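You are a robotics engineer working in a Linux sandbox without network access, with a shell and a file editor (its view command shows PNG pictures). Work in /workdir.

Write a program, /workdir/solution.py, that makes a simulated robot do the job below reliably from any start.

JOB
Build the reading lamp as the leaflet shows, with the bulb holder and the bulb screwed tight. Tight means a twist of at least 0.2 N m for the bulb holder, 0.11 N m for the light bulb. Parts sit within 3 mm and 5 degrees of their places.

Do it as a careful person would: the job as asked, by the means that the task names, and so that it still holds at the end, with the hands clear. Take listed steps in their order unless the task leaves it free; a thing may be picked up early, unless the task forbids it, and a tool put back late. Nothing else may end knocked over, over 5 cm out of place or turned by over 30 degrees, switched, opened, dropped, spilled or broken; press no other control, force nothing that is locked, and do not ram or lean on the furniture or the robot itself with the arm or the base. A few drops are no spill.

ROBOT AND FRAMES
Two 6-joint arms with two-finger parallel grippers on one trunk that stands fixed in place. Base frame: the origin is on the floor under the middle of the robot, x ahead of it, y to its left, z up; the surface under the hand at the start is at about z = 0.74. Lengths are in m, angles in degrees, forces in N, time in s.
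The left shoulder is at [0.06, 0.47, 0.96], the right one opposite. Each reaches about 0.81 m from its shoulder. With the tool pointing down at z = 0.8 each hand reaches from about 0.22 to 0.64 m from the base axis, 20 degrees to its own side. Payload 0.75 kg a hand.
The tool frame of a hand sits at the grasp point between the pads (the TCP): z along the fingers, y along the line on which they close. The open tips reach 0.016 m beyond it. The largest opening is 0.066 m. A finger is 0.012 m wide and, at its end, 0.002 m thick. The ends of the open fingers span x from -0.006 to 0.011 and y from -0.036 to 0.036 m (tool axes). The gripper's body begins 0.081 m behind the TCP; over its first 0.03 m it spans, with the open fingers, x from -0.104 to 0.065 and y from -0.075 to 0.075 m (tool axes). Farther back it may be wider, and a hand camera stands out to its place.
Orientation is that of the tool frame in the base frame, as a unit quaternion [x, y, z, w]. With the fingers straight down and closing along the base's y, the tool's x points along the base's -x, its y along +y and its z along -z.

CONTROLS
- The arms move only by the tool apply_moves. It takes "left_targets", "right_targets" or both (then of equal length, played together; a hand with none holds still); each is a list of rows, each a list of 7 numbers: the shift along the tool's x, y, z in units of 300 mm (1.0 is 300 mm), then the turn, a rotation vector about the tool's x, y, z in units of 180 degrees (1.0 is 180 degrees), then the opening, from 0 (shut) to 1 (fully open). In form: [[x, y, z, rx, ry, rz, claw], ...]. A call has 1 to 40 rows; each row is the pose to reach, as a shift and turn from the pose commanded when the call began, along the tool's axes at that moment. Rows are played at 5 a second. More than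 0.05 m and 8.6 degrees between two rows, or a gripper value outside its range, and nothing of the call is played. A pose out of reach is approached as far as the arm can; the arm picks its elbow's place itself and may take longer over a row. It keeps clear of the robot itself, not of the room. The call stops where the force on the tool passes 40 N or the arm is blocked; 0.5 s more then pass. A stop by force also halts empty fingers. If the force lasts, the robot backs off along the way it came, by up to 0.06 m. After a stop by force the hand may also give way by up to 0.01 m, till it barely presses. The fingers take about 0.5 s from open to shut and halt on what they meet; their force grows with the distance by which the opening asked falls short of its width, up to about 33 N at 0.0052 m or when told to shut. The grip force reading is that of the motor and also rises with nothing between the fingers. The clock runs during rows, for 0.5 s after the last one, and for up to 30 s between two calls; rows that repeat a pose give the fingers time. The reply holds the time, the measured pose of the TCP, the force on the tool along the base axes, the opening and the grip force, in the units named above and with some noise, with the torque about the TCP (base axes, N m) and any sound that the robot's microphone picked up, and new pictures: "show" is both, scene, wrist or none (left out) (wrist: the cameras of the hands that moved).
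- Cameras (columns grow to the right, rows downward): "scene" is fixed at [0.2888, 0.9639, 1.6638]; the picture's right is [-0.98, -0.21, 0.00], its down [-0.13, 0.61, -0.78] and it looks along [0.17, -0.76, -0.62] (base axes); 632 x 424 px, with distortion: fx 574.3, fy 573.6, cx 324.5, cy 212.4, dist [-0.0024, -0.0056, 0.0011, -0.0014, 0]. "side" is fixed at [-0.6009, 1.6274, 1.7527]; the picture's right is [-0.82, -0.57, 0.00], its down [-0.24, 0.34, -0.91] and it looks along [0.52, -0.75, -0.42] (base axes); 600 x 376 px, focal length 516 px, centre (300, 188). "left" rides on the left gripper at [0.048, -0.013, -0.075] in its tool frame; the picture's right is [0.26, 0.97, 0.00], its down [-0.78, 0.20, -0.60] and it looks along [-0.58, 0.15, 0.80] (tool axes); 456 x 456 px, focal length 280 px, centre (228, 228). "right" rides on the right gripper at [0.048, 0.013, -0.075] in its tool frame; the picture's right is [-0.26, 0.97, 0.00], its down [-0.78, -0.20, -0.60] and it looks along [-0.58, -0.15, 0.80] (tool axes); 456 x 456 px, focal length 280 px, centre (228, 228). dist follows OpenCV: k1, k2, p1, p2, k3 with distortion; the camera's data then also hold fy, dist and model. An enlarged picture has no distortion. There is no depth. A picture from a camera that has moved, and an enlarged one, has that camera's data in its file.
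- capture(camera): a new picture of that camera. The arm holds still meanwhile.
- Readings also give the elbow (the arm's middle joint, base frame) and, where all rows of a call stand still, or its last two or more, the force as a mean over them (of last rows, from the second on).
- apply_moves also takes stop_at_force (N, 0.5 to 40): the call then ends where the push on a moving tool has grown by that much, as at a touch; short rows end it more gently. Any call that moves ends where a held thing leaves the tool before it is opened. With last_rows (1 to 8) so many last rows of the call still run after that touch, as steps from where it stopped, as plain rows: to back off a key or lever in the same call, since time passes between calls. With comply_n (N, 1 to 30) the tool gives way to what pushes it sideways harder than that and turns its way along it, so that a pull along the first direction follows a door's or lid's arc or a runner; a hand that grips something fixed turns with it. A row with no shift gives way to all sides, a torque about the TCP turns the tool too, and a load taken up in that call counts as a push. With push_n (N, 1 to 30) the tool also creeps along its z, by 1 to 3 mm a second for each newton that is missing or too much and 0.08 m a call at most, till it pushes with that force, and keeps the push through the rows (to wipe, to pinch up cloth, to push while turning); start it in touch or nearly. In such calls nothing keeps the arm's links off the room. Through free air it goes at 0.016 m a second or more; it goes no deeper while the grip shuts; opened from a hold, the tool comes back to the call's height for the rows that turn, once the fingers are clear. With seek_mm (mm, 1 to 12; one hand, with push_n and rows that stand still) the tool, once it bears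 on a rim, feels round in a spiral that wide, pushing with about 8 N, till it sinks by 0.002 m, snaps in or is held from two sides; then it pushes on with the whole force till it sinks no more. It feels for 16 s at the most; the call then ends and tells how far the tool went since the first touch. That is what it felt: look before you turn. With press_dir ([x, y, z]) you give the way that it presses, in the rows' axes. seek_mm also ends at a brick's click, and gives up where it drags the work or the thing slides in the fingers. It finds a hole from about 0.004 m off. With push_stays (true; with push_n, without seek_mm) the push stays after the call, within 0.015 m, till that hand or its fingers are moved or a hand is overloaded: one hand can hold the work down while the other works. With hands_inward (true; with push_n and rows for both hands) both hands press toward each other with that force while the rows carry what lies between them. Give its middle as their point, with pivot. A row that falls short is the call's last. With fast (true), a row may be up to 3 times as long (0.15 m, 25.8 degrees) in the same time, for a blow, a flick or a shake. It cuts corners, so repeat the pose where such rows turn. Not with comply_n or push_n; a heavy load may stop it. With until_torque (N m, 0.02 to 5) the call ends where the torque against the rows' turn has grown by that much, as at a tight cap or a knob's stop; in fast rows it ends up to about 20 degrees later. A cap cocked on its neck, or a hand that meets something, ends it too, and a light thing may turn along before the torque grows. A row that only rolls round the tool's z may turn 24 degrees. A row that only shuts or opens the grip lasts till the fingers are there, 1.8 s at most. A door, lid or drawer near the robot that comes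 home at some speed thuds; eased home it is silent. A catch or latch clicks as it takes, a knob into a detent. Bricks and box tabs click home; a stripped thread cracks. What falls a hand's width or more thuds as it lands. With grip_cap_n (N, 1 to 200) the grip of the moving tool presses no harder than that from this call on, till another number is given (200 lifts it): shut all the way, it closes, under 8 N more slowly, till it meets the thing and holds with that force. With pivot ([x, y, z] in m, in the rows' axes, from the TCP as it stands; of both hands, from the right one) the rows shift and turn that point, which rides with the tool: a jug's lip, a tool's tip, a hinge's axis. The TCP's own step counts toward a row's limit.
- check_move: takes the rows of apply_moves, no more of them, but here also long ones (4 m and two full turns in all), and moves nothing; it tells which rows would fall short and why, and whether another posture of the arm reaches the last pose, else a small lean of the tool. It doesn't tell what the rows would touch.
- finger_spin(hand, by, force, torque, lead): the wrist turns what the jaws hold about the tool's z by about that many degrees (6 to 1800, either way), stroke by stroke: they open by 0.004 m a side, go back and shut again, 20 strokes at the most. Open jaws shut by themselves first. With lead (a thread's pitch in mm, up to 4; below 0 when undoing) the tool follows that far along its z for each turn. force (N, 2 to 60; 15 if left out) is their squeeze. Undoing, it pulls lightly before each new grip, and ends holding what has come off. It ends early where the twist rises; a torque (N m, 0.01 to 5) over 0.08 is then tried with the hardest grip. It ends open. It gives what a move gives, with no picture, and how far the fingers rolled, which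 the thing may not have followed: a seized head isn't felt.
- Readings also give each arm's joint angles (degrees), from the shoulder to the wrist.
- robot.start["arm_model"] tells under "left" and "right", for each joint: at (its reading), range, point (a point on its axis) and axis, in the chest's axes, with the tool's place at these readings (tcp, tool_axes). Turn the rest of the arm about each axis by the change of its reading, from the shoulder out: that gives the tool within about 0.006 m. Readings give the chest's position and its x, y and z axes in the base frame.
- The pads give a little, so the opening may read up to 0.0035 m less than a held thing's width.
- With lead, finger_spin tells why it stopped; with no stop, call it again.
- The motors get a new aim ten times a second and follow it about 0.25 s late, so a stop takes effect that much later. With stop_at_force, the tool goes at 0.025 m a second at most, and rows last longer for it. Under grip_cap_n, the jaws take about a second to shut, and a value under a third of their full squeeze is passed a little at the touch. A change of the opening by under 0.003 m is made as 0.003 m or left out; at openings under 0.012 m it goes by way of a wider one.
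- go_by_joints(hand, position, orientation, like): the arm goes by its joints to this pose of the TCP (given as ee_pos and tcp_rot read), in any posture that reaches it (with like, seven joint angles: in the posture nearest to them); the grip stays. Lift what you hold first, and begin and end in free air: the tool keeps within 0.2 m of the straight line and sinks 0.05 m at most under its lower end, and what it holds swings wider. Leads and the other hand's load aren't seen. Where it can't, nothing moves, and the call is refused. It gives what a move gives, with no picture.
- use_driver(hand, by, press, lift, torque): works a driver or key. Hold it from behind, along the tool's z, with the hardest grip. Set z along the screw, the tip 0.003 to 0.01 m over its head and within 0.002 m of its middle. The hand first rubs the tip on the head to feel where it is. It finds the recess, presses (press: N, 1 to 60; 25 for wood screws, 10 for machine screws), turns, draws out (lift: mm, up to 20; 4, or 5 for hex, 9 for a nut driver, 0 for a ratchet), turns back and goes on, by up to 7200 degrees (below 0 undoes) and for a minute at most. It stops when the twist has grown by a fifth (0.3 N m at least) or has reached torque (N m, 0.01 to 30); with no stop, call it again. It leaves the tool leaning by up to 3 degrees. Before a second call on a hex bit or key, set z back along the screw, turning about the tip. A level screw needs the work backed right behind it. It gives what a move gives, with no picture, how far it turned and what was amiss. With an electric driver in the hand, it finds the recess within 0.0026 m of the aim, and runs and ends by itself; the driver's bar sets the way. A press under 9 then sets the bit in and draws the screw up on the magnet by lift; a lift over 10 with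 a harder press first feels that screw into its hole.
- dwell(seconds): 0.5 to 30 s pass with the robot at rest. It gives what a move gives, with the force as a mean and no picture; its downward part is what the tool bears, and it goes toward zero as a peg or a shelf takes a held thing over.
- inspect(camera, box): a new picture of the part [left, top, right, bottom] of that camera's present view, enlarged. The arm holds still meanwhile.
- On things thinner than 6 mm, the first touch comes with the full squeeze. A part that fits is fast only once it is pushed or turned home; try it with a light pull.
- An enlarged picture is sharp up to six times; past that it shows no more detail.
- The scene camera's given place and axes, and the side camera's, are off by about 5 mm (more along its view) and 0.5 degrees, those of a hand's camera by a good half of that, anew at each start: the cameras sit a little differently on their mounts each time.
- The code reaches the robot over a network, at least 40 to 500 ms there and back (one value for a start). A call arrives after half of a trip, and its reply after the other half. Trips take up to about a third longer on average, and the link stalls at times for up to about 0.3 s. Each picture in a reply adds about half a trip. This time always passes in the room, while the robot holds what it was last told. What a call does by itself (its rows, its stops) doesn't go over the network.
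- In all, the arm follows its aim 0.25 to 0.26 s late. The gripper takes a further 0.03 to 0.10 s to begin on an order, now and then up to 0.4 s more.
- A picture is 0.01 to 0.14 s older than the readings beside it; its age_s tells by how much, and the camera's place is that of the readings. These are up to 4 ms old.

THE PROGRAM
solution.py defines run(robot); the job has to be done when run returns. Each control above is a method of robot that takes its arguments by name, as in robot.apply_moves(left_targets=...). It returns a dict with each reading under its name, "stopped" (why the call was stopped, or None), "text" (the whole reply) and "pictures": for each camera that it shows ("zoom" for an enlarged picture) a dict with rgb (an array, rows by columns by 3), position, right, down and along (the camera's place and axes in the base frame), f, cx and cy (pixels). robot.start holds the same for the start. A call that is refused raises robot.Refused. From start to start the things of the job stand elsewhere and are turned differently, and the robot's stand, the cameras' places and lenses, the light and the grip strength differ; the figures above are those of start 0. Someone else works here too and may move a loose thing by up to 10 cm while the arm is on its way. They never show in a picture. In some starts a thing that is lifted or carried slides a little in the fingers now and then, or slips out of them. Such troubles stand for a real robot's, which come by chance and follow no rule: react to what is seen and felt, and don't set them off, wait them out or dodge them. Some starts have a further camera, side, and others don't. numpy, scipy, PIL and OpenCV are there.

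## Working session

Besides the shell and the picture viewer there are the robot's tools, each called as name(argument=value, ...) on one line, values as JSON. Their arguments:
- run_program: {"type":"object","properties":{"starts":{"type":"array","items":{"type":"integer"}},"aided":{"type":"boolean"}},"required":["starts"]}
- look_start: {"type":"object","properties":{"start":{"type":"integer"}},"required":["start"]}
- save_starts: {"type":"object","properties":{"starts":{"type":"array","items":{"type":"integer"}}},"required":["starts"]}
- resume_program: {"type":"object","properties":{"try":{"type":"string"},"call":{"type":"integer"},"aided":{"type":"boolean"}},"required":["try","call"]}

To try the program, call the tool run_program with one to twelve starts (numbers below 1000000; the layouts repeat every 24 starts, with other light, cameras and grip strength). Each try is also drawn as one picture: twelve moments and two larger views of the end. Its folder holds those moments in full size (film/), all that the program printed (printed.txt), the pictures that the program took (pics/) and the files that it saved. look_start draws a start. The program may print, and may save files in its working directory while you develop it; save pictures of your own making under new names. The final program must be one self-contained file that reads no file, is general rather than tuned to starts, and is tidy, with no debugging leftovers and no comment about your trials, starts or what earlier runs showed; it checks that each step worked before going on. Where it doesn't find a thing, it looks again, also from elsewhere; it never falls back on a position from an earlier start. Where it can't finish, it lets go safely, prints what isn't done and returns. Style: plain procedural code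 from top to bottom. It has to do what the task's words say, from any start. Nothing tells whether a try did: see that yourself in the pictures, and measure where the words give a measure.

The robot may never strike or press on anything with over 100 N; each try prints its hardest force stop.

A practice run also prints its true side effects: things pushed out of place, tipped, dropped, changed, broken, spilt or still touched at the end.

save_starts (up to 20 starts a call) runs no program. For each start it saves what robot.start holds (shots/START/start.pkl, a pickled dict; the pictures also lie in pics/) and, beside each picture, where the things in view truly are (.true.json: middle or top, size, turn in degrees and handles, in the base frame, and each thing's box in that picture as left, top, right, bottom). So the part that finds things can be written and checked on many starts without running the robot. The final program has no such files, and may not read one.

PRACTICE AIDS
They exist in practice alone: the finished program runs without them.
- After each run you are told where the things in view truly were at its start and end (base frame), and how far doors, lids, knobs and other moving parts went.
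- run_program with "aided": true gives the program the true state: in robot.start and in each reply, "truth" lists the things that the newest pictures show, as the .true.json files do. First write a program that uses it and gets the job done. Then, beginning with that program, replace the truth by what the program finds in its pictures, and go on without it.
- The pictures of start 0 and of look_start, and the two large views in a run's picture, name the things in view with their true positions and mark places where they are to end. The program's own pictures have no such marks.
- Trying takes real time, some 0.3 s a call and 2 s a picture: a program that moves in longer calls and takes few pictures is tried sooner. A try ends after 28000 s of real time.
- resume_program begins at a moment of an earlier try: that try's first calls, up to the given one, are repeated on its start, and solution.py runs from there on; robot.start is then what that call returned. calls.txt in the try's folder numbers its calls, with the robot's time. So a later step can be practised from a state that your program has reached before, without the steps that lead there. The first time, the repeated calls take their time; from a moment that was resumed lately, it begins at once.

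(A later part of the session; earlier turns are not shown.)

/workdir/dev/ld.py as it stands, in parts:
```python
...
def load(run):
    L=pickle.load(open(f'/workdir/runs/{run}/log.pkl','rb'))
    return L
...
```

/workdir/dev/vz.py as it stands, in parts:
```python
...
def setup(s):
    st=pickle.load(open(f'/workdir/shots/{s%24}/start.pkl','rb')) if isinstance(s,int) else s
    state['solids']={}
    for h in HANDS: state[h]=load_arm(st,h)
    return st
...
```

```bash
cd /workdir; cat src/60_handling.py src/70_build.py dev/e9.py dev/hooks.py dev/mk.sh
```

```text
# ---------------------------------------------------------------- picking up

# The grip on each part: its height on the part, the tool's x and z there (mm), and the tool's tilts, best first.
GRIP = {"collar": (8, 3.5, 12, (35, 28, 40, 20)), "ball": (18, 3, 9, (30, 38, 22)), "ring": (8, 3.5, 12, (25, 32, 15, 38)),
        "drum": (13, 3, 10, (30, 38, 22)), "cone": (8.5, 3.5, 12, (25, 32, 15, 38)), "dish": (9, 3.5, 12, (25, 32, 15, 38)),
        "holder": (20, 0, 12, (0,)), "bulb": (40, 0, 12, (0,)), "sleeve": (72, 2, 12, (0,)), "shade": (46, 3, 11, (22, 28, 15, 34))}


def clearance(p, R, width, parts):
    """The least distance between the gripper at this pose and the parts or the table."""
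    fingers = [a + (b - a) * share for side in (1, -1) for corners in [finger_corners(side, width)]
               for a, b in zip(corners[:4], corners[4:]) for share in np.linspace(0, 1.35, 12)]
    body = [(x, y, -0.081) for x in np.linspace(-0.104, 0.065, 18) for y in np.linspace(-0.075, 0.075, 16)]
    camera = [(x, y, -0.07) for x in (0.03, 0.05, 0.07) for y in (-0.03, -0.01, 0.01, 0.03)]
    points = p + np.vstack([fingers, body, camera]) @ R.T
    least = points[:, 2].min() - TABLE
    for part in parts:
        local = (points - part["p"]) @ part["R"]
        aside = np.hypot(local[:, 0], local[:, 1]) - radius(part["kind"]) * (1.42 if part["kind"] == "slab" else 1)
        above = local[:, 2] - height(part["kind"])
        least = min(least, (np.hypot(np.maximum(aside, 0), np.maximum(above, 0)) + np.minimum(np.maximum(aside, above), 0)).min())
    return least


def grip_width(kind):
    return 0.02 if kind == "shade" else 2 * radius(kind)


def grip_place(part, R):
    level, x, z, _ = GRIP[part["kind"]]
    return part["p"] + UP * level * MM - R @ [x * MM, 0, z * MM]


def plan_grip(hand, part):
    """The tool's attitude and opening with which the part can best be reached past its neighbours."""
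    tilts, others, best = GRIP[part["kind"]][3], without(state["loose"], part) + lamp(), (0, None, None)
    for spare in (0.022, 0.012):
        width = min(grip_width(part["kind"]) + spare, FULL_OPEN)
        for tilt in tilts:
            for swing in (0, 20, -20, 40, -40, 60, -60) + ((90, -90, 120, -120) if tilt == 0 else ()):
                R = attitude(bearing(hand, part["p"]) + swing, tilt)
                way = [grip_place(part, R) - R[:, 2] * back for back in (0, 0.03, 0.06, 0.09)]
                room = min(clearance(p, R, width, others) for p in way)
                if room > best[0] and all(posture(hand, p, R) is not None for p in way[::3]):
                    best = room, R, width
                    if room > 6 * MM:
                        return R, width
    if best[1] is None:
        raise Trouble(f"the {part['kind']} cannot be reached")
    return best[1:]


def refit_loose(part, views):
    """Correct a loose part's place by close views; False if they do not show it about there."""
    others = without(state["loose"], part)
    score, (found,) = best_match(views[-1:], [part], 12 * MM, others)
    (found,), share = fit_outline([found], views, [4 * MM, 4 * MM, 3 * MM, 1e-5, 1e-5, 1e-5], np.array([4, 2.5, 1.5, 1, 0.6]) * MM, others)
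    note("refit", part["kind"], score, share, found["p"], found["p"] - part["p"])
    if score > 0.2 and share > 0.35:
        part["p"] = found["p"]
    return score > 0.2 and share > 0.35


def held_part(hand):
    """The part in the hand, where it is now."""
    p, R = tool(hand)
    held = state[hand]["held"]
    return thing(held["kind"], p + R @ held["p"], R @ held["R"])


def hold(hand, part):
    p, R = tool(hand)
    state[hand]["held"] = thing(part["kind"], R.T @ (part["p"] - p), R.T @ part["R"])


def holding(hand):
    return abs(opening(hand) + 1.5 * MM - grip_width(state[hand]["held"]["kind"])) < 4.5 * MM


def refit_held(hand, view, others=()):
    """Measure how the part lies in the fingers; False if it is not there."""
    before = held_part(hand)
    (found,), share = fit_outline([before], [view], [3 * MM] * 3 + [0.06] * 3, np.array([5, 3, 2, 1.2, 0.8, 0.5, 0.4]) * MM, others)
    hold(hand, found)
    note("held", found["kind"], share, found["p"] - before["p"], "tilt", np.degrees(found["R"][:2, 2]), "in tool", state[hand]["held"]["p"], opening(hand))
    return share > 0.3 and holding(hand)


def pick(hand, part):
    """Take a loose part up; False if it was not where it was seen, or is not in the fingers."""
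    R, width = plan_grip(hand, part)
    jump(hand, grip_place(part, R) - R[:, 2] * 0.09 + UP * 0.03, R)
    views = [look_closely(hand, around(part, 0.02))]
    if not refit_loose(part, views):
        return False
    glide(hand, grip_place(part, R) - R[:, 2] * max(0.035, height(part["kind"]) - GRIP[part["kind"]][0] * MM + 0.02), R)
    views.append(look_closely(hand, around(part, 0.012)))
    there = refit_loose(part, views)
    if there:
        set_opening(hand, width)
        settle(hand, grip_place(part, R) - R[:, 2] * (height(part["kind"]) - GRIP[part["kind"]][0] * MM + 0.01), R, 1.2 * MM, 3 * MM)
        settle(hand, grip_place(part, R), R, 0.7 * MM, MM)
        set_opening(hand, 0)
        hold(hand, part)
        if holding(hand):
            glide(hand, tool(hand)[0] + UP * 0.03)
            if refit_held(hand, look_closely(hand, around(held_part(hand), 0.008))):
                return True
        set_opening(hand, width)
    glide(hand, grip_place(part, R) - R[:, 2] * 0.09 + UP * 0.03, R)
    set_opening(hand, FULL_OPEN)
    return False


# ---------------------------------------------------------------- building

WORK_PLACE = np.array([0.31, -0.08, TABLE])


def rod_grip(p):
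    """The right hand's pose that holds the rod of a foot standing at p."""
    R = attitude(bearing("right", p), 65)
    return np.r_[p[:2], TABLE + 0.068] - R[:, 2] * 0.006, R


def fetch_foot():
    """Slide the foot, which is too heavy to lift, to where both hands reach it from above."""
    centre, within = np.array([0.52, -0.05, TABLE]), 0.15
    for _ in range(5):
        views = find_foot("right", centre, within)
        start = state["foot"]["p"]
        if np.linalg.norm(start - WORK_PLACE) < 0.025:
            return views
        p, R = rod_grip(start)
        jump("right", p - R[:, 2] * 0.09 + UP * 0.12, R)
        glide("right", p - R[:, 2] * 0.07, R)
        centre, within = start, 0.15
        if refit_lamp([look("right")]) > 0.4:
            p, R = rod_grip(state["foot"]["p"])
            settle("right", p, R, 1.5 * MM, 3 * MM)
            set_opening("right", 0)
            if 4 * MM < opening("right") < 12 * MM:
                p, R = rod_grip(WORK_PLACE + unit(WORK_PLACE - start) * 8 * MM)
                glide("right", p, R, step=0.009)
                glide("right", tool("right")[0] * (1 - UP) + p * UP)
                centre, within = tool("right")[0], 0.025
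            set_opening("right", FULL_OPEN)
        glide("right", tool("right")[0] - R[:, 2] * 0.06)
        glide("right", tool("right")[0] + UP * 0.13)
    raise Trouble("the foot could not be brought within reach")


def link_arms(views):
    """Bring both arms into one frame by their views of the foot."""
    foot = thing("rod", np.r_[state["foot"]["p"][:2], TABLE])
    for hand_views, parts in views:
        state["sightings"] += [(view, foot, ray) for view in hand_views for ray in [sight(view, parts, [], (2 * MM, MM))] if ray is not None]
    before = {hand: state[hand]["errors"].copy() for hand in HANDS}
    misses = adjust()
    note("link", misses[-4:] * 280, [np.degrees(state[hand]["errors"][:6] - before[hand][:6]).round(2) for hand in HANDS])
    state["foot"]["p"] = foot["p"]


def next_seat():
    """How high above the table the next part on the rod comes to rest."""
    kind, seat = state["built"][-1]
    return seat + (4 * MM if kind == "dish" else height(kind))


def tool_for(hand, p, azimuth):
    """The tool's pose that holds the part upright with its underside at p, the fingers leaning toward the azimuth."""
    held, axis = state[hand]["held"], state["foot"]["R"][:, 2]
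    up = held["R"][:, 2]
    across = unit(np.array([0, 1, 0]) - up * up[1])
    wanted = unit(np.cross(axis, [math.cos(math.radians(azimuth)), math.sin(math.radians(azimuth)), 0]))
    R = np.c_[axis, wanted, np.cross(axis, wanted)] @ np.c_[up, across, np.cross(up, across)].T
    return p - R @ held["p"], R


def on_axis(level):
    return state["foot"]["p"] + state["foot"]["R"][:, 2] * level


def carry(hand, p, R):
    """Lift clear of everything, and go over to the pose."""
    at = tool(hand)[0]
    back = unit(np.r_[(state[hand]["point"][1] - at)[:2], 0])
    for pull in (0, 0.02, 0.04, 0.06, 0.08):
        high = np.r_[(at + back * pull)[:2], max(at[2], min(p[2], 0.93))]
        if posture(hand, high, tool(hand)[1]) is not None:
            break
    glide(hand, high, step=0.02)
    jump(hand, p, R)


def thread_on(hand):
    """Set the held part on the rod and let it go."""
    kind, tip = state[hand]["held"]["kind"], height("rod")
    azimuth = bearing(hand, state["foot"]["p"])
    back = attitude(azimuth, 90)[:, 2] * -0.05
    carry(hand, *tool_for(hand, on_axis(tip + 0.05) + back, azimuth))
    views = [look(hand)]
    refit_held(hand, views[0])
    note("lamp", refit_lamp(views, [held_part(hand)]), state["foot"]["p"])
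    glide(hand, *tool_for(hand, on_axis(tip + 0.035), azimuth))
    views.append(look_closely(hand, np.vstack([around(held_part(hand), 0.005), on_axis(tip - 0.05)])))
    refit_held(hand, views[1])
    note("lamp", refit_lamp(views, [held_part(hand)], (3, 2, 1, 0.6)), state["foot"]["p"], np.degrees(state["foot"]["R"][:2, 2]))
    settle(hand, *tool_for(hand, on_axis(tip + 0.004), azimuth))
    note("above", held_part(hand)["p"] - on_axis(tip))
    glide(hand, *tool_for(hand, on_axis(tip - 0.018), azimuth), step=0.004)
    note("on", held_part(hand)["p"] - on_axis(tip - 0.018), state["reading"][hand + "_wrist_force"])
    look(hand)
    level = next_seat() + 0.002
    while clearance(*tool_for(hand, on_axis(level), azimuth), grip_width(kind), lamp()[:1]) < 0.006 and level < tip - 0.02:
        level += 0.002
    glide(hand, *tool_for(hand, on_axis(level), azimuth), step=0.006)
    note("down", level - next_seat(), held_part(hand)["p"] - on_axis(level), state["reading"][hand + "_wrist_force"])
    look(hand)
    set_opening(hand, FULL_OPEN)
    state["built"].append((kind, next_seat()))
    p, R = tool(hand)
    glide(hand, p - R[:, 2] * 0.03)
    glide(hand, *tool_for(hand, on_axis(tip + 0.05) + back, azimuth), step=0.02)
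    note("lamp", refit_lamp([look(hand)]), state["foot"]["p"])
def note(*a):
    print('  #%d'%(len(LOG)-1),*[(np.round(x,4) if isinstance(x,(np.ndarray,float,np.floating)) else x) for x in a])
def run(robot):
    dev_begin(robot)
    state.update(loose=[],sightings=[],foot=None,built=[('rod',0),('slab',0)])
    try:
        for h in HANDS: park(h)
        for h in HANDS:
            survey(h); note(h,np.percentile(state['dbg']*280,[50,90]),np.degrees(state[h]['errors'][:6]).round(2),len(loose_parts(h))); park(h)
        seen=[(fetch_foot(),lamp())]; note('foot',state['foot']['p']); park('right')
        seen.append((find_foot('left',state['foot']['p'],.05),lamp())); note('foot',state['foot']['p'])
        link_arms(seen)
        for kind in ['collar','ball','ring','drum','ring','cone','dish']:
            h='left' if kind in KINDS['left'] else 'right'
            if kind=='dish': park('left')
            part=[p for p in state['loose'] if p['kind']==kind][0]
            for _ in range(3):
                find(h,part)
                if pick(h,part): break
            else: raise Trouble('no pick')
            state['loose']=without(state['loose'],part)
            thread_on(h)
        park('right')
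    except Trouble as e: print('TROUBLE',e)
    finally:
        LOG[-1]['state']={k:v for k,v in state.items() if k in('loose','foot','built')}; dump()

# ======== development hooks (not part of the final program)
import pickle,time,traceback
np.set_printoptions(precision=4,suppress=True,linewidth=200)
LOG=[]
_call=call
def _rec(name,r,args):
    rec={k:v for k,v in state['reading'].items() if k not in('arm_model','pictures')}
    rec['tag']=name; rec['n']=len(LOG); rec['args']={k:v for k,v in args.items() if 'targets' not in k}
    rec['errors']={h:state[h]['errors'].copy() for h in HANDS if h in state}
    rec['pictures']={c:{k:(cv2.imencode('.png',np.ascontiguousarray(v))[1] if k=='rgb' else v) for k,v in p.items()} for c,p in r.get('pictures',{}).items()}
    LOG.append(rec)
def call(name,**a):
    r=_call(name,**a); _rec(name,r,a)
    if r['stopped']: print('   [stopped]',len(LOG)-1,name,r['stopped'])
    return r
def dump(): pickle.dump(LOG,open('log.pkl','wb'))
TN={'brass collar':'collar','cherry ball':'ball','brass ring':'ring','marble drum':'drum','cherry cone':'cone','brass dish':'dish','bulb holder':'holder','light bulb':'bulb','opal sleeve':'sleeve','lamp shade':'shade','lamp foot':'rod'}
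def truth(kind): return [t for t in state['reading'].get('truth',[]) if TN.get(t['name'])==kind]
def show(h,tag=''):
    S=state['reading']; print('  ',tag,'#',len(LOG)-1,'t',S['t'],h,'p',np.round(tool(h)[0],4),'F',S[h+'_wrist_force'],'M',S[h+'_moment'],'w',S[h+'_gripper_width'],'g',S[h+'_grip_force'],'q',S[h+'_joint angles'])
def dev_begin(robot):
    state.update(robot=robot,reading={k:v for k,v in robot.start.items() if k!='pictures'},solids={})
    for h in HANDS: state[h]=load_arm(robot.start,h)
    _rec('start',robot.start,{}); LOG[0]['start']={k:v for k,v in robot.start.items()}
#!/bin/bash
# mk.sh exp.py : library + hooks + experiment
cd /workdir; cat src/[0-8]*.py dev/hooks.py dev/$1 > solution.py; python3 -m py_compile solution.py
```

```bash
cd /workdir; ls runs/013_start1; cat runs/013_start1/printed.txt | cut -c1-220; tail -45 runs/013_start1/calls.txt | cut -c1-200; cat dev/ld.py dev/vz.py dev/t2.py
```

```text
calls.txt
film
film.png
log.pkl
pics
printed.txt
solution.py
  #18 left [0.2293 0.4255] [ 0.    0.07 -0.1  -0.09  0.32  0.15] 6
  #35 right [0.2787 0.6017] [ 0.   -0.28  0.09 -1.6   0.27 -0.97] 5
   [stopped] 46 apply_moves stopped in row 18 (right hand): the held thing left the tool; the commanded pose is now the measured one
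   [stopped] 63 apply_moves stopped in row 18 (right hand): the held thing left the tool; the commanded pose is now the measured one
   [stopped] 80 apply_moves stopped in row 23 (right hand): the held thing left the tool; the commanded pose is now the measured one
  #102 foot [ 0.3065 -0.0829  0.7412]
  #107 foot [ 0.3041 -0.0815  0.7388]
  #107 link [0.3339 0.7834 0.1771 0.259 ] [array([ 0.16, -0.02,  0.01, -0.  , -0.01, -0.  ]), array([ 0.58, -0.03,  0.04, -0.  , -0.02, -0.  ])]
  #111 refit collar 0.8741 0.9313 [0.5472 0.1817 0.7459] [ 0.0007 -0.     -0.0001]
  #113 refit collar 0.754 0.91 [0.5472 0.1817 0.7459] [-0.  0. -0.]
  #121 held collar 0.7389 [0.0001 0.0004 0.0004] tilt [0.4084 0.2701] in tool [ 0.0081 -0.0001  0.0186] 0.0508
  #124 held collar 0.7254 [-0.0001 -0.0008  0.0011] tilt [ 0.1007 -0.6655] in tool [ 0.0069 -0.0005  0.018 ] 0.0508
  #124 lamp 0.9484 [ 0.3032 -0.0833  0.7379]
  #126 held collar 0.7904 [ 0.0003  0.0003 -0.0007] tilt [ 0.9666 -0.741 ] in tool [ 0.0075 -0.0001  0.0186] 0.0508
  #126 lamp 0.7047 [ 0.3027 -0.0823  0.739 ] [ 0.357  -0.0715]
  #129 above [-0.     -0.0001  0.0043]
  #130 on [ 0.0002  0.0009 -0.0004] [2.7, -4.0, 0.0]
  #132 down 0.026 [-0.0003  0.0008 -0.0002] [1.0, -3.7, -2.2]
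  #137 lamp 0.8773 [ 0.3028 -0.0827  0.7384]
  #141 refit ball 0.6396 0.6932 [0.6572 0.259  0.746 ] [ 0.0011 -0.0005 -0.    ]
  #143 refit ball 0.0263 0.1527 [0.6436 0.2721 0.7481] [-0.0135  0.0131  0.0022]
  #149 refit ball 0.6408 0.7684 [0.6119 0.2794 0.7459] [ 0.0015 -0.0004 -0.0001]
  #151 refit ball 0.6115 0.6673 [0.6118 0.2795 0.7461] [-0.      0.0001  0.0002]
  #159 held ball 0.7434 [-0.0005 -0.0004  0.0004] tilt [ 4.0257 -0.7217] in tool [ 0.0128 -0.0001  0.0245] 0.0416
  #162 held ball 0.8064 [ 0.0003 -0.0016  0.0003] tilt [-1.0146  1.915 ] in tool [ 0.0113 -0.0005  0.0251] 0.0416
  #162 lamp 0.9081 [ 0.3026 -0.0834  0.7381]
  #164 held ball 0.7016 [ 0.0006 -0.0001  0.0002] tilt [0.2167 0.1867] in tool [0.011  0.     0.0251] 0.0416
  #164 lamp 0.7706 [ 0.3021 -0.0822  0.7396] [0.5158 0.0196]
  #166 above [ 0.0002 -0.      0.0044]
  #167 on [0.0002 0.0006 0.0005] [1.8, -2.5, -0.5]
  #169 down 0.012 [ 0.0003  0.0009 -0.0005] [0.5, -2.3, -1.8]
  #174 lamp 0.784 [ 0.3022 -0.0824  0.7388]
  #178 refit ring 0.8011 0.8971 [0.4472 0.1944 0.7461] [-0.0002  0.0009  0.0001]
  #180 refit ring 0.822 0.7916 [0.4469 0.1947 0.7469] [-0.0003  0.0003  0.0008]
  #186 held ring 0.9316 [ 0.0021 -0.0007 -0.0003] tilt [-0.0585  0.2809] in tool [0.0064 0.0001 0.0212] 0.0329
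  #189 held ring 0.9217 [-0.0001 -0.0011  0.0002] tilt [0.0474 1.1991] in tool [ 0.0054 -0.0004  0.0214] 0.0329
  #189 lamp 0.7939 [ 0.3026 -0.0829  0.7381]
  #191 held ring 0.9188 [-0.0001  0.0007 -0.0003] tilt [ 0.3466 -0.0036] in tool [ 0.0062 -0.0002  0.0214] 0.0329
  #191 lamp 0.7685 [ 0.3022 -0.0821  0.7391] [ 0.466  -0.0076]
  #192 above [-0.      0.0004  0.005 ]
  #193 on [-0.0002  0.0006 -0.0006] [3.3, -7.3, -0.5]
  #195 down 0.002 [ 0.0004  0.0002 -0.0005] [1.8, -2.8, -1.8]
  #200 lamp 0.7749 [ 0.3027 -0.0822  0.7389]
  #204 refit drum 0.6622 0.7766 [0.6461 0.1694 0.7471] [ 0.0001 -0.0002  0.0011]
  #206 refit drum 0.6107 0.7587 [0.646  0.1695 0.7474] [-0.0002  0.0001  0.0003]
  #217 held drum 0.7433 [ 0.0004 -0.0002 -0.0001] tilt [0.3287 0.1597] in tool [ 0.0083 -0.0001  0.0214] 0.0427
  #220 held drum 0.7983 [-0.0004  0.0003 -0.0006] tilt [ 0.8361 -2.0805] in tool [ 0.0089 -0.0003  0.0218] 0.0421
  #220 lamp 0.8089 [ 0.3025 -0.0828  0.7383]
  #222 held drum 0.7464 [ 0.0006 -0.0006  0.0006] tilt [ 0.8044 -0.2979] in tool [ 0.008  -0.      0.0217] 0.0421
  #222 lamp 0.6746 [ 0.3022 -0.0825  0.7387] [ 0.6258 -0.0488]
  #224 above [-0.0001  0.0002  0.0044]
  #225 on [-0.0009  0.0018 -0.0025] [-1.8, 5.3, -2.4]
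  #227 down 0.002 [0.0001 0.0004 0.0011] [-1.6, 4.6, -0.5]
  #232 lamp 0.6971 [ 0.3028 -0.0833  0.7381]
  #236 refit ring 0.7877 0.8887 [0.5578 0.2711 0.7461] [0.0005 0.0001 0.0001]
  #238 refit ring 0.7753 0.6544 [0.558  0.271  0.7458] [ 0.0001 -0.     -0.0002]
  #246 held ring 0.9225 [ 0.0004 -0.0007  0.0004] tilt [0.4184 0.0976] in tool [ 0.0064 -0.0002  0.019 ] 0.0322
  #249 held ring 0.9202 [ 0.0006 -0.0007 -0.0018] tilt [ 0.1924 -0.0077] in tool [0.0064 0.0001 0.021 ] 0.0322
  #249 lamp 0.6821 [ 0.3027 -0.0827  0.7387]
  #251 held ring 0.9254 [-0.0004 -0.0001  0.0002] tilt [ 0.604  -0.5246] in tool [ 0.0064 -0.0003  0.0208] 0.0322
  #251 lamp 0.603 [ 0.3026 -0.0825  0.7389] [ 0.4785 -0.2102]
  #252 above [-0.0002 -0.      0.0047]
  #253 on [-0.0003  0.0013 -0.0003] [-0.9, 4.3, -2.4]
  #255 down 0.002 [-0.      0.0006  0.0007] [2.0, -4.5, 1.6]
  #260 lamp 0.6859 [ 0.3021 -0.082   0.7399]
  #264 refit cone 0.7325 0.8297 [0.4587 0.2834 0.7456] [ 0.0007  0.0005 -0.0004]
  #266 refit cone 0.6521 0.6857 [0.4588 0.2836 0.7456] [ 0.0001  0.0002 -0.    ]
  #275 held cone 0.821 [ 0.0011 -0.0001  0.0002] tilt [-0.4812  0.1589] in tool [ 0.0068 -0.0002  0.02  ] 0.0401
  #278 held cone 0.854 [ 0.0003 -0.0008 -0.0002] tilt [0.47   0.4664] in tool [ 0.0061 -0.0002  0.0205] 0.0401
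  #278 lamp 0.695 [ 0.302  -0.0822  0.7397]
  #280 held cone 0.7724 [ 0.0004  0.0004 -0.    ] tilt [ 0.7451 -0.5649] in tool [0.0063 0.0004 0.0205] 0.0401
  #280 lamp 0.6004 [ 0.3016 -0.0814  0.741 ] [ 0.7428 -0.3467]
  #283 above [ 0.0002 -0.      0.0031]
  #284 on [0.0004 0.0007 0.0015] [-3.3, 5.3, -5.0]
  #286 down 0.002 [0.0008 0.0001 0.0008] [0.9, -0.3, -0.5]
  #291 lamp 0.7558 [ 0.3023 -0.0824  0.739 ]
  #296 refit dish 0.6074 0.5086 [ 0.4566 -0.332   0.7469] [-0.0003  0.001   0.0009]
  #298 refit dish 0.5537 0.4856 [ 0.4563 -0.332   0.7477] [-0.0003 -0.      0.0008]
  #306 held dish 0.423 [ 0.0008  0.     -0.0007] tilt [ 0.0331 -0.1551] in tool [ 0.0067 -0.0001  0.0212] 0.0578
   [stopped] 307 apply_moves stopped in row 5 (right hand): the held thing left the tool; the commanded pose is now the measured one
  #309 held dish 0.092 [-0.0003 -0.0007 -0.0004] tilt [3.1455 1.4983] in tool [ 0.0076 -0.0003  0.0212] 0.0
  #309 lamp 0.7043 [ 0.3025 -0.0802  0.741 ]
  #311 held dish 0.0434 [ 0.0009 -0.0001  0.0004] tilt [1.6449 0.5708] in tool [ 0.007  -0.0011  0.0211] 0.0
  #311 lamp 0.5819 [ 0.3021 -0.0809  0.7427] [0.2055 0.0023]
  #314 above [-0.0004 -0.      0.0041]
  #315 on [0.0027 0.0012 0.0161] [-4.8, -9.1, 16.9]
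  #317 down 0.002 [ 0.0001 -0.0001  0.0121] [-5.3, -9.9, 10.7]
  #322 lamp 0.4001 [ 0.302  -0.0802  0.7413]
279 625.8 s apply_moves
280 626.1 s inspect
281 628.9 s apply_moves
282 630.7 s apply_moves
283 632.7 s apply_moves
284 636.5 s apply_moves
285 636.8 s capture
286 640.0 s apply_moves
287 640.3 s capture
288 642.1 s apply_moves
289 644.5 s apply_moves
290 647.4 s apply_moves
291 647.7 s capture
292 650.0 s go_by_joints
293 651.7 s go_by_joints
294 652.0 s capture
295 654.5 s go_by_joints
296 654.9 s inspect
297 659.0 s apply_moves
298 659.3 s inspect
299 661.0 s apply_moves
300 663.2 s apply_moves
301 665.0 s apply_moves
302 667.3 s apply_moves
303 669.1 s apply_moves
304 670.8 s apply_moves
305 673.3 s apply_moves
306 673.7 s inspect
307 676.1 s apply_moves
308 677.9 s go_by_joints
309 678.2 s capture
310 681.8 s apply_moves
311 682.2 s inspect
312 685.0 s apply_moves
313 686.9 s apply_moves
314 688.7 s apply_moves
315 692.1 s apply_moves
316 692.4 s capture
317 695.0 s apply_moves
318 695.4 s capture
319 697.5 s apply_moves
320 699.9 s apply_moves
321 702.3 s apply_moves
322 702.7 s capture
323 704.9 s go_by_joints
import pickle,cv2,numpy as np
np.set_printoptions(precision=4,suppress=True,linewidth=200)
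def load(run):
    L=pickle.load(open(f'/workdir/runs/{run}/log.pkl','rb'))
    return L
def pic(rec,c=None):
    p=dict(rec['pictures'][c or list(rec['pictures'])[0]]); p['rgb']=cv2.imdecode(p['rgb'],1); return p
def proj(c,P):
    d=np.array(P)-c['position']; z=d@c['along']
    return np.stack([c['cx']+c['f']*(d@c['right'])/z,c['cy']+c['f']*(d@c['down'])/z],-1)
def sheet(ims,name,cols=3,size=None):
    size=size or (max(i.shape[1] for i in ims),max(i.shape[0] for i in ims))
    out=[]
    for i in ims:
        s=min(size[0]/i.shape[1],size[1]/i.shape[0]); j=cv2.resize(i,None,fx=s,fy=s,interpolation=cv2.INTER_AREA if s<1 else cv2.INTER_CUBIC) if s!=1 else i
        o=np.zeros((size[1],size[0],3),np.uint8); o[:j.shape[0],:j.shape[1]]=j[:size[1],:size[0]]; out.append(o)
    while len(out)%cols: out.append(out[0]*0)
    cv2.imwrite(name,np.vstack([np.hstack(out[k:k+cols]) for k in range(0,len(out),cols)])[...,::-1])
import sys,glob,pickle,cv2,numpy as np
from ld import load,pic,sheet
G=globals()
for f in sorted(glob.glob('/workdir/src/[0-8]*.py')): exec(compile(open(f).read(),f,'exec'),G)
NAMES={'brass collar':'collar','cherry ball':'ball','brass ring':'ring','marble drum':'drum','cherry cone':'cone','brass dish':'dish','bulb holder':'holder','light bulb':'bulb','opal sleeve':'sleeve','lamp shade':'shade','lamp foot':'rod'}
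def setup(s):
    st=pickle.load(open(f'/workdir/shots/{s%24}/start.pkl','rb')) if isinstance(s,int) else s
    state['solids']={}
    for h in HANDS: state[h]=load_arm(st,h)
    return st
def truths(T):
    out=[]
    for t in T:
        if t['name'] in NAMES:
            out.append(thing(NAMES[t['name']],t['centre'][:2]+[t['foot_top_z'][0]],turned([0,0,np.radians(t['yaw'])]) if t['name']=='lamp foot' else None))
    out+=[thing('slab',t['p'],t['R']) for t in out if t['kind']=='rod']
    return out
def draw(view,parts,others=(),scale=1,col=(255,0,255),gain=1.3,im=None):
    if im is None: im=cv2.resize(np.clip(view['image']*gain,0,255).astype(np.uint8),None,fx=scale,fy=scale,interpolation=cv2.INTER_CUBIC)
    if parts:
        P,U,N,vis=outline(parts,view,others)
        for u,v in zip(U,vis):
            if np.abs(u).max()<5000: cv2.circle(im,tuple(int(x) for x in ((u+.5)*scale-.5)*16),10 if v else 6,col if v else (0,255,255),-1,cv2.LINE_AA,4)
    return im
from vz import *
import sys
def views_of(run):
    L=load(run); setup(L[0]['start']); V=[]
    T={}
    for r in L:
        for t in r.get('truth',[]):
            if t['name'] in NAMES: T[(t['name'],round(t['centre'][0],2),round(t['centre'][1],2))]=t
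        if r['tag'] in('capture','inspect'):
            h=r['args']['camera']; v=make_view(h,pic(r),r); v['n']=r['n']; V.append(v)
    return L,V,truths(T.values())
if __name__=='__main__':
    L,V,T=views_of(sys.argv[1])
    sheet([np.clip(v['image'],0,255).astype(np.uint8) for v in V],'a.png',cols=6,size=(330,330))
```

```bash
cd /workdir/dev; cat > t15.py <<'E'
from vz import *
L=load('013_start1'); setup(L[0]['start'])
for r in L:
    if 43<=r['n']<=48 or 61<=r['n']<=64 or 78<=r['n']<=81 or 94<=r['n']<=98 or 302<=r['n']<=308:
        print(r['n'],r['tag'],r['t'],r['right_ee_pos'],r['right_gripper_width'],r['right_grip_force'],r['right_wrist_force'],r.get('sound'), [ (t['name'],t['centre']) for t in r.get('truth',[]) if t['name'] in('lamp foot','brass dish')] if r['tag'] in ('capture','inspect') else '')
print(L[307]['text']); print(L[46]['text']); print(L[307].keys())
E
python3 t15.py
```

```text
43 capture 105.3 [0.4972, -0.1642, 0.8369] 0.066 0.1 [0.7, 0.6, -3.7] None [('lamp foot', [0.549, -0.116, 0.823]), ('brass dish', [0.458, -0.332, 0.753])]
44 apply_moves 109.6 [0.548, -0.1246, 0.8071] 0.066 0.1 [1.4, 0.9, -1.9] None 
45 apply_moves 111.8 [0.549, -0.1256, 0.8073] 0.0097 23.7 [1.5, 0.8, 0.6] None 
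46 apply_moves 117.0 [0.4673, -0.1122, 0.8081] 0.0 17.4 [1.5, 1.4, 0.9] None 
47 apply_moves 118.8 [0.4665, -0.1127, 0.8072] 0.0 17.6 [1.8, 2.8, -0.3] None 
48 apply_moves 120.6 [0.4664, -0.1128, 0.8071] 0.066 0.0 [1.5, 1.6, -1.7] None 
61 apply_moves 162.3 [0.5033, -0.1193, 0.8092] 0.066 0.1 [1.5, 1.8, -1.1] None 
62 apply_moves 164.1 [0.5031, -0.119, 0.8092] 0.0097 24.0 [-1.0, 0.1, -0.5] None 
63 apply_moves 169.0 [0.4103, -0.104, 0.8086] 0.0 17.1 [-1.9, -0.2, -0.8] None 
64 apply_moves 170.8 [0.41, -0.104, 0.8085] 0.0 16.8 [1.8, 0.9, -3.1] None 
78 apply_moves 215.4 [0.4476, -0.1081, 0.8096] 0.066 0.1 [0.4, 1.2, -0.9] None 
79 apply_moves 217.2 [0.4484, -0.1091, 0.8095] 0.0097 24.1 [2.3, 1.2, 0.0] None 
80 apply_moves 222.9 [0.3134, -0.0881, 0.8079] 0.0 17.4 [0.2, -0.6, -0.4] None 
81 apply_moves 224.8 [0.3122, -0.0889, 0.8066] 0.0 18.0 [-0.6, -0.2, -1.3] None 
94 apply_moves 258.6 [0.3071, -0.0903, 0.8074] 0.0097 24.5 [2.5, -2.2, -0.4] None 
95 apply_moves 260.5 [0.307, -0.0906, 0.8074] 0.0097 24.5 [1.7, 3.0, -0.5] None 
96 apply_moves 262.3 [0.3069, -0.091, 0.8067] 0.066 0.1 [1.4, 1.6, -0.9] None 
97 apply_moves 265.5 [0.2781, -0.1372, 0.8314] 0.066 0.1 [1.1, 0.0, -3.4] None 
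98 apply_moves 270.8 [0.2755, -0.1359, 0.9595] 0.066 0.0 [0.4, -1.0, -4.0] None 
302 apply_moves 667.3 [0.4558, -0.3375, 0.7671] 0.066 0.1 [2.1, -0.5, -1.5] None 
303 apply_moves 669.1 [0.4563, -0.3353, 0.7678] 0.066 0.0 [3.2, 2.5, -1.9] None 
304 apply_moves 670.8 [0.4562, -0.336, 0.7676] 0.0578 24.0 [-1.5, 0.1, -0.3] None 
305 apply_moves 673.3 [0.4554, -0.3347, 0.7963] 0.0578 23.4 [2.3, 1.8, -3.4] None 
306 inspect 673.3 [0.4554, -0.3347, 0.7963] 0.0578 23.4 [2.3, 1.8, -3.4] None [('lamp foot', [0.305, -0.08, 0.823]), ('brass dish', [0.457, -0.331, 0.782])]
307 apply_moves 676.1 [0.4552, -0.3337, 0.8423] 0.0 17.7 [-2.8, 0.6, -0.8] None 
308 go_by_joints 677.9 [0.2784, -0.1299, 0.9667] 0.0 17.8 [0.2, -0.3, -7.4] None 
t: 676.1
left_ee_pos: [0.3015, 0.3793, 1.0783]
left_tcp_rot: [0.179, 0.98, -0.015, 0.085]
left_wrist_force: [1.0, 0.0, -0.1]
left_moment: [-0.08, -0.11, 0.01]
left_gripper_width: 0.066
left_grip_force: 0.1
left_joint angles: [20.5, -25.6, 0.0, 112.0, 0.0, 83.7, -0.3]
left_elbow: [-0.0109, 0.4961, 1.256]
right_ee_pos: [0.4552, -0.3337, 0.8423]
right_tcp_rot: [-0.135, 0.968, 0.046, 0.208]
right_wrist_force: [-2.8, 0.6, -0.8]
right_moment: [0.01, -0.17, 0.04]
right_gripper_width: 0.0
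right_grip_force: 17.7
right_joint angles: [18.7, 13.0, 0.0, 122.7, 2.0, 19.8, 1.0]
right_elbow: [0.179, -0.4299, 1.239]
right joints allow a turn about the tool's z of: [170.0, -170.0]
chest position: [0.0001, -0.0, 0.96]
chest axes: [[1.0, 0.0, 0.0], [0.0, 1.0, 0.0], [0.0, 0.0, 1.0]]
stopped in row 5 (right hand): the held thing left the tool; the commanded pose is now the measured one
t: 117.0
left_ee_pos: [0.3007, 0.3793, 1.0797]
left_tcp_rot: [0.181, 0.98, -0.017, 0.087]
left_wrist_force: [0.6, 0.0, 0.2]
left_moment: [0.01, -0.02, -0.01]
left_gripper_width: 0.066
left_grip_force: 0.2
left_joint angles: [20.6, -25.9, 0.0, 111.9, 0.1, 83.8, -0.3]
left_elbow: [-0.0121, 0.4971, 1.256]
right_ee_pos: [0.4673, -0.1122, 0.8081]
right_tcp_rot: [-0.287, 0.795, 0.202, 0.495]
right_wrist_force: [1.5, 1.4, 0.9]
right_moment: [-0.22, 0.23, -0.03]
right_gripper_width: 0.0
right_grip_force: 17.4
right_joint angles: [40.9, 37.2, 0.0, 116.5, -1.6, -38.3, 3.1]
right_elbow: [0.233, -0.3199, 1.163]
right joints allow a turn about the tool's z of: [170.0, -170.0]
chest position: [0.0001, -0.0, 0.96]
chest axes: [[1.0, 0.0, 0.0], [0.0, 1.0, 0.0], [0.0, 0.0, 1.0]]
stopped in row 18 (right hand): the held thing left the tool; the commanded pose is now the measured one
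dict_keys(['stopped', 'text', 't', 'left_ee_pos', 'left_tcp_rot', 'left_wrist_force', 'left_moment', 'left_gripper_width', 'left_grip_force', 'left_joint angles', 'left_elbow', 'right_ee_pos', 'right_tcp_rot', 'right_wrist_force', 'right_moment', 'right_gripper_width', 'right_grip_force', 'right_joint angles', 'right_elbow', 'chest position', 'chest axes', 'truth', 'taken', "right joints allow a turn about the tool's z of", 'left_mean force', 'right_mean force', 'stopped in row 18 (right hand)', 'stopped in row 23 (right hand)', '2.73 times; it has an f, cx and cy of its own', "left joints allow a turn about the tool's z of", '2.29 times; it has an f, cx and cy of its own', '1.95 times; it has an f, cx and cy of its own', '1.88 times; it has an f, cx and cy of its own', '2.98 times; it has an f, cx and cy of its own', '2.18 times; it has an f, cx and cy of its own', '2.45 times; it has an f, cx and cy of its own', '2.21 times; it has an f, cx and cy of its own', '1.92 times; it has an f, cx and cy of its own', '1.63 times; it has an f, cx and cy of its own', '3.14 times; it has an f, cx and cy of its own', '3.06 times; it has an f, cx and cy of its own', '2.68 times; it has an f, cx and cy of its own', '2.26 times; it has an f, cx and cy of its own', '3.00 times; it has an f, cx and cy of its own', '2.43 times; it has an f, cx and cy of its own', '2.10 times; it has an f, cx and cy of its own', '1.82 times; it has an f, cx and cy of its own', '3.40 times; it has an f, cx and cy of its own', '2.25 times; it has an f, cx and cy of its own', '2.85 times; it has an f, cx and cy of its own', '2.41 times; it has an f, cx and cy of its own', '2.05 times; it has an f, cx and cy of its own', '1.85 times; it has an f, cx and cy of its own', '2.17 times; it has an f, cx and cy of its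 own', '1.83 times; it has an f, cx and cy of its own', 'stopped in row 5 (right hand)', 'tag', 'n', 'args', 'errors', 'pictures'])
```

```bash
cd /workdir; ls runs; grep -l "left the tool" runs/*/printed.txt; cat dev/e7.py; for r in runs/008* runs/009* runs/010* runs/011*; do echo $r; head -c 1500 $r/printed.txt; done
```

```text
002_start1
004_start1
005_start1
006_start1
006_start8
007_start1
008_start1
008_start13
008_start8
009_start1
010_start1
010_start13
011_start1
012_start0
012_start1
012_start2
012_start3
012_start5
012_start8
013_start1
runs/013_start1/printed.txt
def run(robot):
    begin(robot); load_arms(robot.start)
    F=np.array(thing('lamp foot')['centre'])
    sync('left',[.33,.33,1.0],orient(-30,0))
    h='right'; az=azim(h,F); R=orient(az,65); g=np.array([F[0],F[1],.81]); u=np.array([np.cos(np.radians(az)),np.sin(np.radians(az)),0])
    sync(h,g-u*.1+[0,0,.12],R); show(h)
    fine(h,g-u*.07,R,.02); cap(h); fine(h,g+u*.005,R); show(h); cap(h)
    GRIP[h]=0; play(h,[CMD[h]]*5,'shut'); show(h); cap('scene')
    T=np.array([.30,-.03,.81]); R2=orient(50,65)
    for s in(.1,.2,.6,1):
        fine(h,g+(T-g)*s,orient(az+(50-az)*s,65)); show(h); cap('scene'); print((pose(h)[0]-g-(T-g)*s)*1000,thing('lamp foot'))
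    # weigh
    p=pose(h)[0]
    for dz in(.005,.01,.02,.03,.04):
        play(h,[fk(h,ik(h,CMD[h][0]+[0,0,.008],CMD[h][1],qread(h)))]*4,'up'); show(h); cap('scene');print(thing('lamp foot'))
    fine(h,p,R2); fine(h,p,R2)
    GRIP[h]=1; play(h,[CMD[h]]*5,'open'); show(h)
    fine(h,p-R2[:,2]*.06,R2); fine(h,p-R2[:,2]*.06+[0,0,.15],R2,.03)
    cap('scene');print(thing('lamp foot'))
    dump()
runs/008_start1
left [0.36 0.03 0.98] [-3.2  1.8 -6.8] 1.7
left [0.45 0.3  0.92] [ -2.6  -0.6 -17.2] 65.7
left [0.56 0.25 0.92] [-2.   2.9 -6.9] 129.4
right [ 0.36 -0.03  0.98] [ 0.5 -2.5 -7.5] 195.8
right [ 0.45 -0.3   0.92] [ -2.2   0.6 -16.1] 259.9
right [ 0.56 -0.25  0.92] [-2.2 -2.5 -7.9] 323.3
runs/008_start13
left [0.36 0.03 0.98] [-0.2  2.9 -6.6] 1.4
left [0.45 0.3  0.92] [ -2.4  -0.1 -17. ] 57.1
left [0.56 0.25 0.92] [-2.4  2.2 -7.1] 112.7
right [ 0.36 -0.03  0.98] [-2.5 -2.2 -6.2] 169.9
right [ 0.45 -0.3   0.92] [ -2.1   0.1 -17. ] 225.5
right [ 0.56 -0.25  0.92] [-2.4 -2.2 -7.1] 281.1
runs/008_start8
left [0.36 0.03 0.98] [-1.3  4.  -8.1] 1.7
left [0.45 0.3  0.92] [ -1.8  -1.2 -15.2] 67.0
left [0.56 0.25 0.92] [-2.8  2.3 -8.5] 132.2
right [ 0.36 -0.03  0.98] [ 0.  -3.1 -7.4] 200.1
right [ 0.45 -0.3   0.92] [ -2.1   0.5 -16.8] 265.9
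right [ 0.56 -0.25  0.92] [-2.8 -2.2 -7.9] 331.8
runs/009_start1
after gbj t 28.1
[[ 3.6  2.6  2.4  2.2  2.   1.8  1.7  1.6  1.6  1.6  1.5  1.4  1.5  1.4  1.4  1.4  1.3  1.2  1.2  1.1]
 [-1.9 -2.2 -2.1 -2.  -1.7 -1.6 -1.5 -1.5 -1.4 -1.2 -1.1 -1.1 -1.  -0.9 -0.9 -0.9 -0.9 -1.  -1.  -1. ]
 [ 6.7  6.7  6.5  6.4  6.   6.   6.   6.   6.   6.3  6.3  6.4  6.5  6.6  6.6  6.7  6.8  6.9  7.   7.1]]
[[ 0.   0.1  0.1  0.1  0.2  0.2  0.2  0.2  0.3  0.3  0.3  0.3  0.3  0.3  0.4  0.4  0.4  0.4  0.4  0.4]
 [ 1.2  1.   0.9  0.9  0.8  0.8  0.8  0.7  0.7  0.7  0.6  0.6  0.6  0.6  0.6  0.6  0.6  0.6  0.6  0.5]
 [-0.6 -0.6 -0.5 -0.5 -0.5 -0.5 -0.5 -0.5 -0.5 -0.4 -0.4 -0.4 -0.4 -0.4 -0.4 -0.4 -0.4 -0.4 -0.4 -0.4]]
[[14. 14. 13. 12. 10.  9.  8.  8.  8.  6.  6.  6.  5.  5.  5.  5.  5.  4.  4.  3.]
 [ 4.  3.  3.  1.  1.  1.  2.  1. -0.  0.  1.  1.  0. -0. -1. -0.  0. -1. -1.  0.]]
centred t 56.5
[[ 1.1  1.1  1.   0.9  0.9  0.9  0.9  0.9  0.8  0.8  0.7  0.7  0.6  0.5  0.5  0.5  0.5  0.5  0.4  0.4]
 [-0.3 -0.2 -0.1 -0.1 -0.1 -0.1 -0.  -0.   0.   0.2  0.2  0.2  0.3  0.2  0.4  0.4  0.4  0.4  0.4  0.3]
 [ 1.5  1.3  1.2  1.   0.9  0.8  0.6  0.5  0.4  0.1 -0.  -0.1 -0.3 -0.4 -0.5 -0.6 -0.8 -0.9 -1.  -1. ]]
[[ 0.   0.   0.   0.  -0.1 -0.1 -0.1 -0.1 -0.1 -0.1 -0.1 -0.2 -0.2 -0.2 -0.2 -0.2 -0.2 -0.2 -0.2 -0.2]
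 [ 0.2  0.2  0.2  0.2  0.2  0.2  0.2  0.2  0.2  0.2  0.2  0.2  0.1  0.1  0.1  0.1  0.1  0.1  0.1  0.1]
 [ 0.1  0.1  0.1 -0.  -0.  -0.  -0.  -0.  -0.  -0.  -0.  -0.  -0.  -0.  -0.  -0.  -0.  -0.  -0.  -0. ]]
[[-3. -3. -3. -4. -3. -4. -3. -2. -2. -3. -3. -2. -1. -1. -2.runs/010_start1
runs/010_start13
runs/011_start1
  t 5.0 right p [0.4669, -0.1735, 0.9284] F [0.9, 1.2, 4.8] M [-0.2, 0.24, 0.02] w 0.066 g 0.1 q [36.0, 12.8, 0.0, 125.7, -0.5, -22.9, 0.4] stop None
  t 12.8 right p [0.5531, -0.1138, 0.8083] F [0.3, -1.4, -0.7] M [-0.07, 0.05, 0.02] w 0.066 g 0.0 q [36.0, 43.7, 0.0, 100.1, 0.7, -28.4, -0.8] stop None
  t 15.8 right p [0.5566, -0.1183, 0.8089] F [0.7, -2.6, 0.4] M [0.08, 0.0, 0.06] w 0.0068 g 24.3 q [35.5, 43.6, 0.0, 100.0, 1.0, -28.4, -0.5] stop None
  t 19.0 right p [0.5319, -0.119, 0.8081] F [6.2, -3.0, 0.0] M [0.18, -0.06, -0.03] w 0.0074 g 23.7 q [37.1, 41.6, 0.0, 105.3, 2.4, -31.6, -1.1] stop None
[  7.8 -11.6  -1.9] {'name': 'lamp foot', 'centre': [0.526, -0.114, 0.823], 'size': [0.12, 0.12, 0.167], 'yaw': -96.0, 'tilt': 0, 'foot_top_z': [0.74, 0.907]}
  t 22.4 right p [0.506, -0.1096, 0.8068] F [2.7, -5.1, -0.8] M [0.14, -0.25, -0.15] w 0.0074 g 23.6 q [39.7, 40.3, 0.0, 108.9, 3.9, -33.8, -1.9] stop None
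[  6.8 -10.8  -3.2] {'name': 'lamp foot', 'centre': [0.5, -0.105, 0.823], 'size': [0.12, 0.12, 0.167], 'yaw': -93.0, 'tilt': 0, 'foot_top_z': [0.74, 0.907]}
  t 27.7 right p [0.4017, -0.0706, 0.8017] F [1.9, -2.7, 0.6] M [0.13, -0.14, 0.01] w 0.0074 g 24.5 q [52.6, 36.8, 0.0, 119.5, 12.8, -40.4, -5.7] stop None
[ 2.1 -6.2 -8.3] {'name': 'lamp foot', 'centre': [0.395, -0.067, 0.823], 'size': [0.12, 0.12, 0.167], 'yaw': -75.0, 'tilt': 0, 'foot_top_z': [0.74, 0.907]}
  t 32.8 right p [0.2988, -0.0361, 0.7973] F [-0.8, -2.6, -3.2] M [0.22, -0.22, -0.17] w 0.0074 g 24.2 q
```

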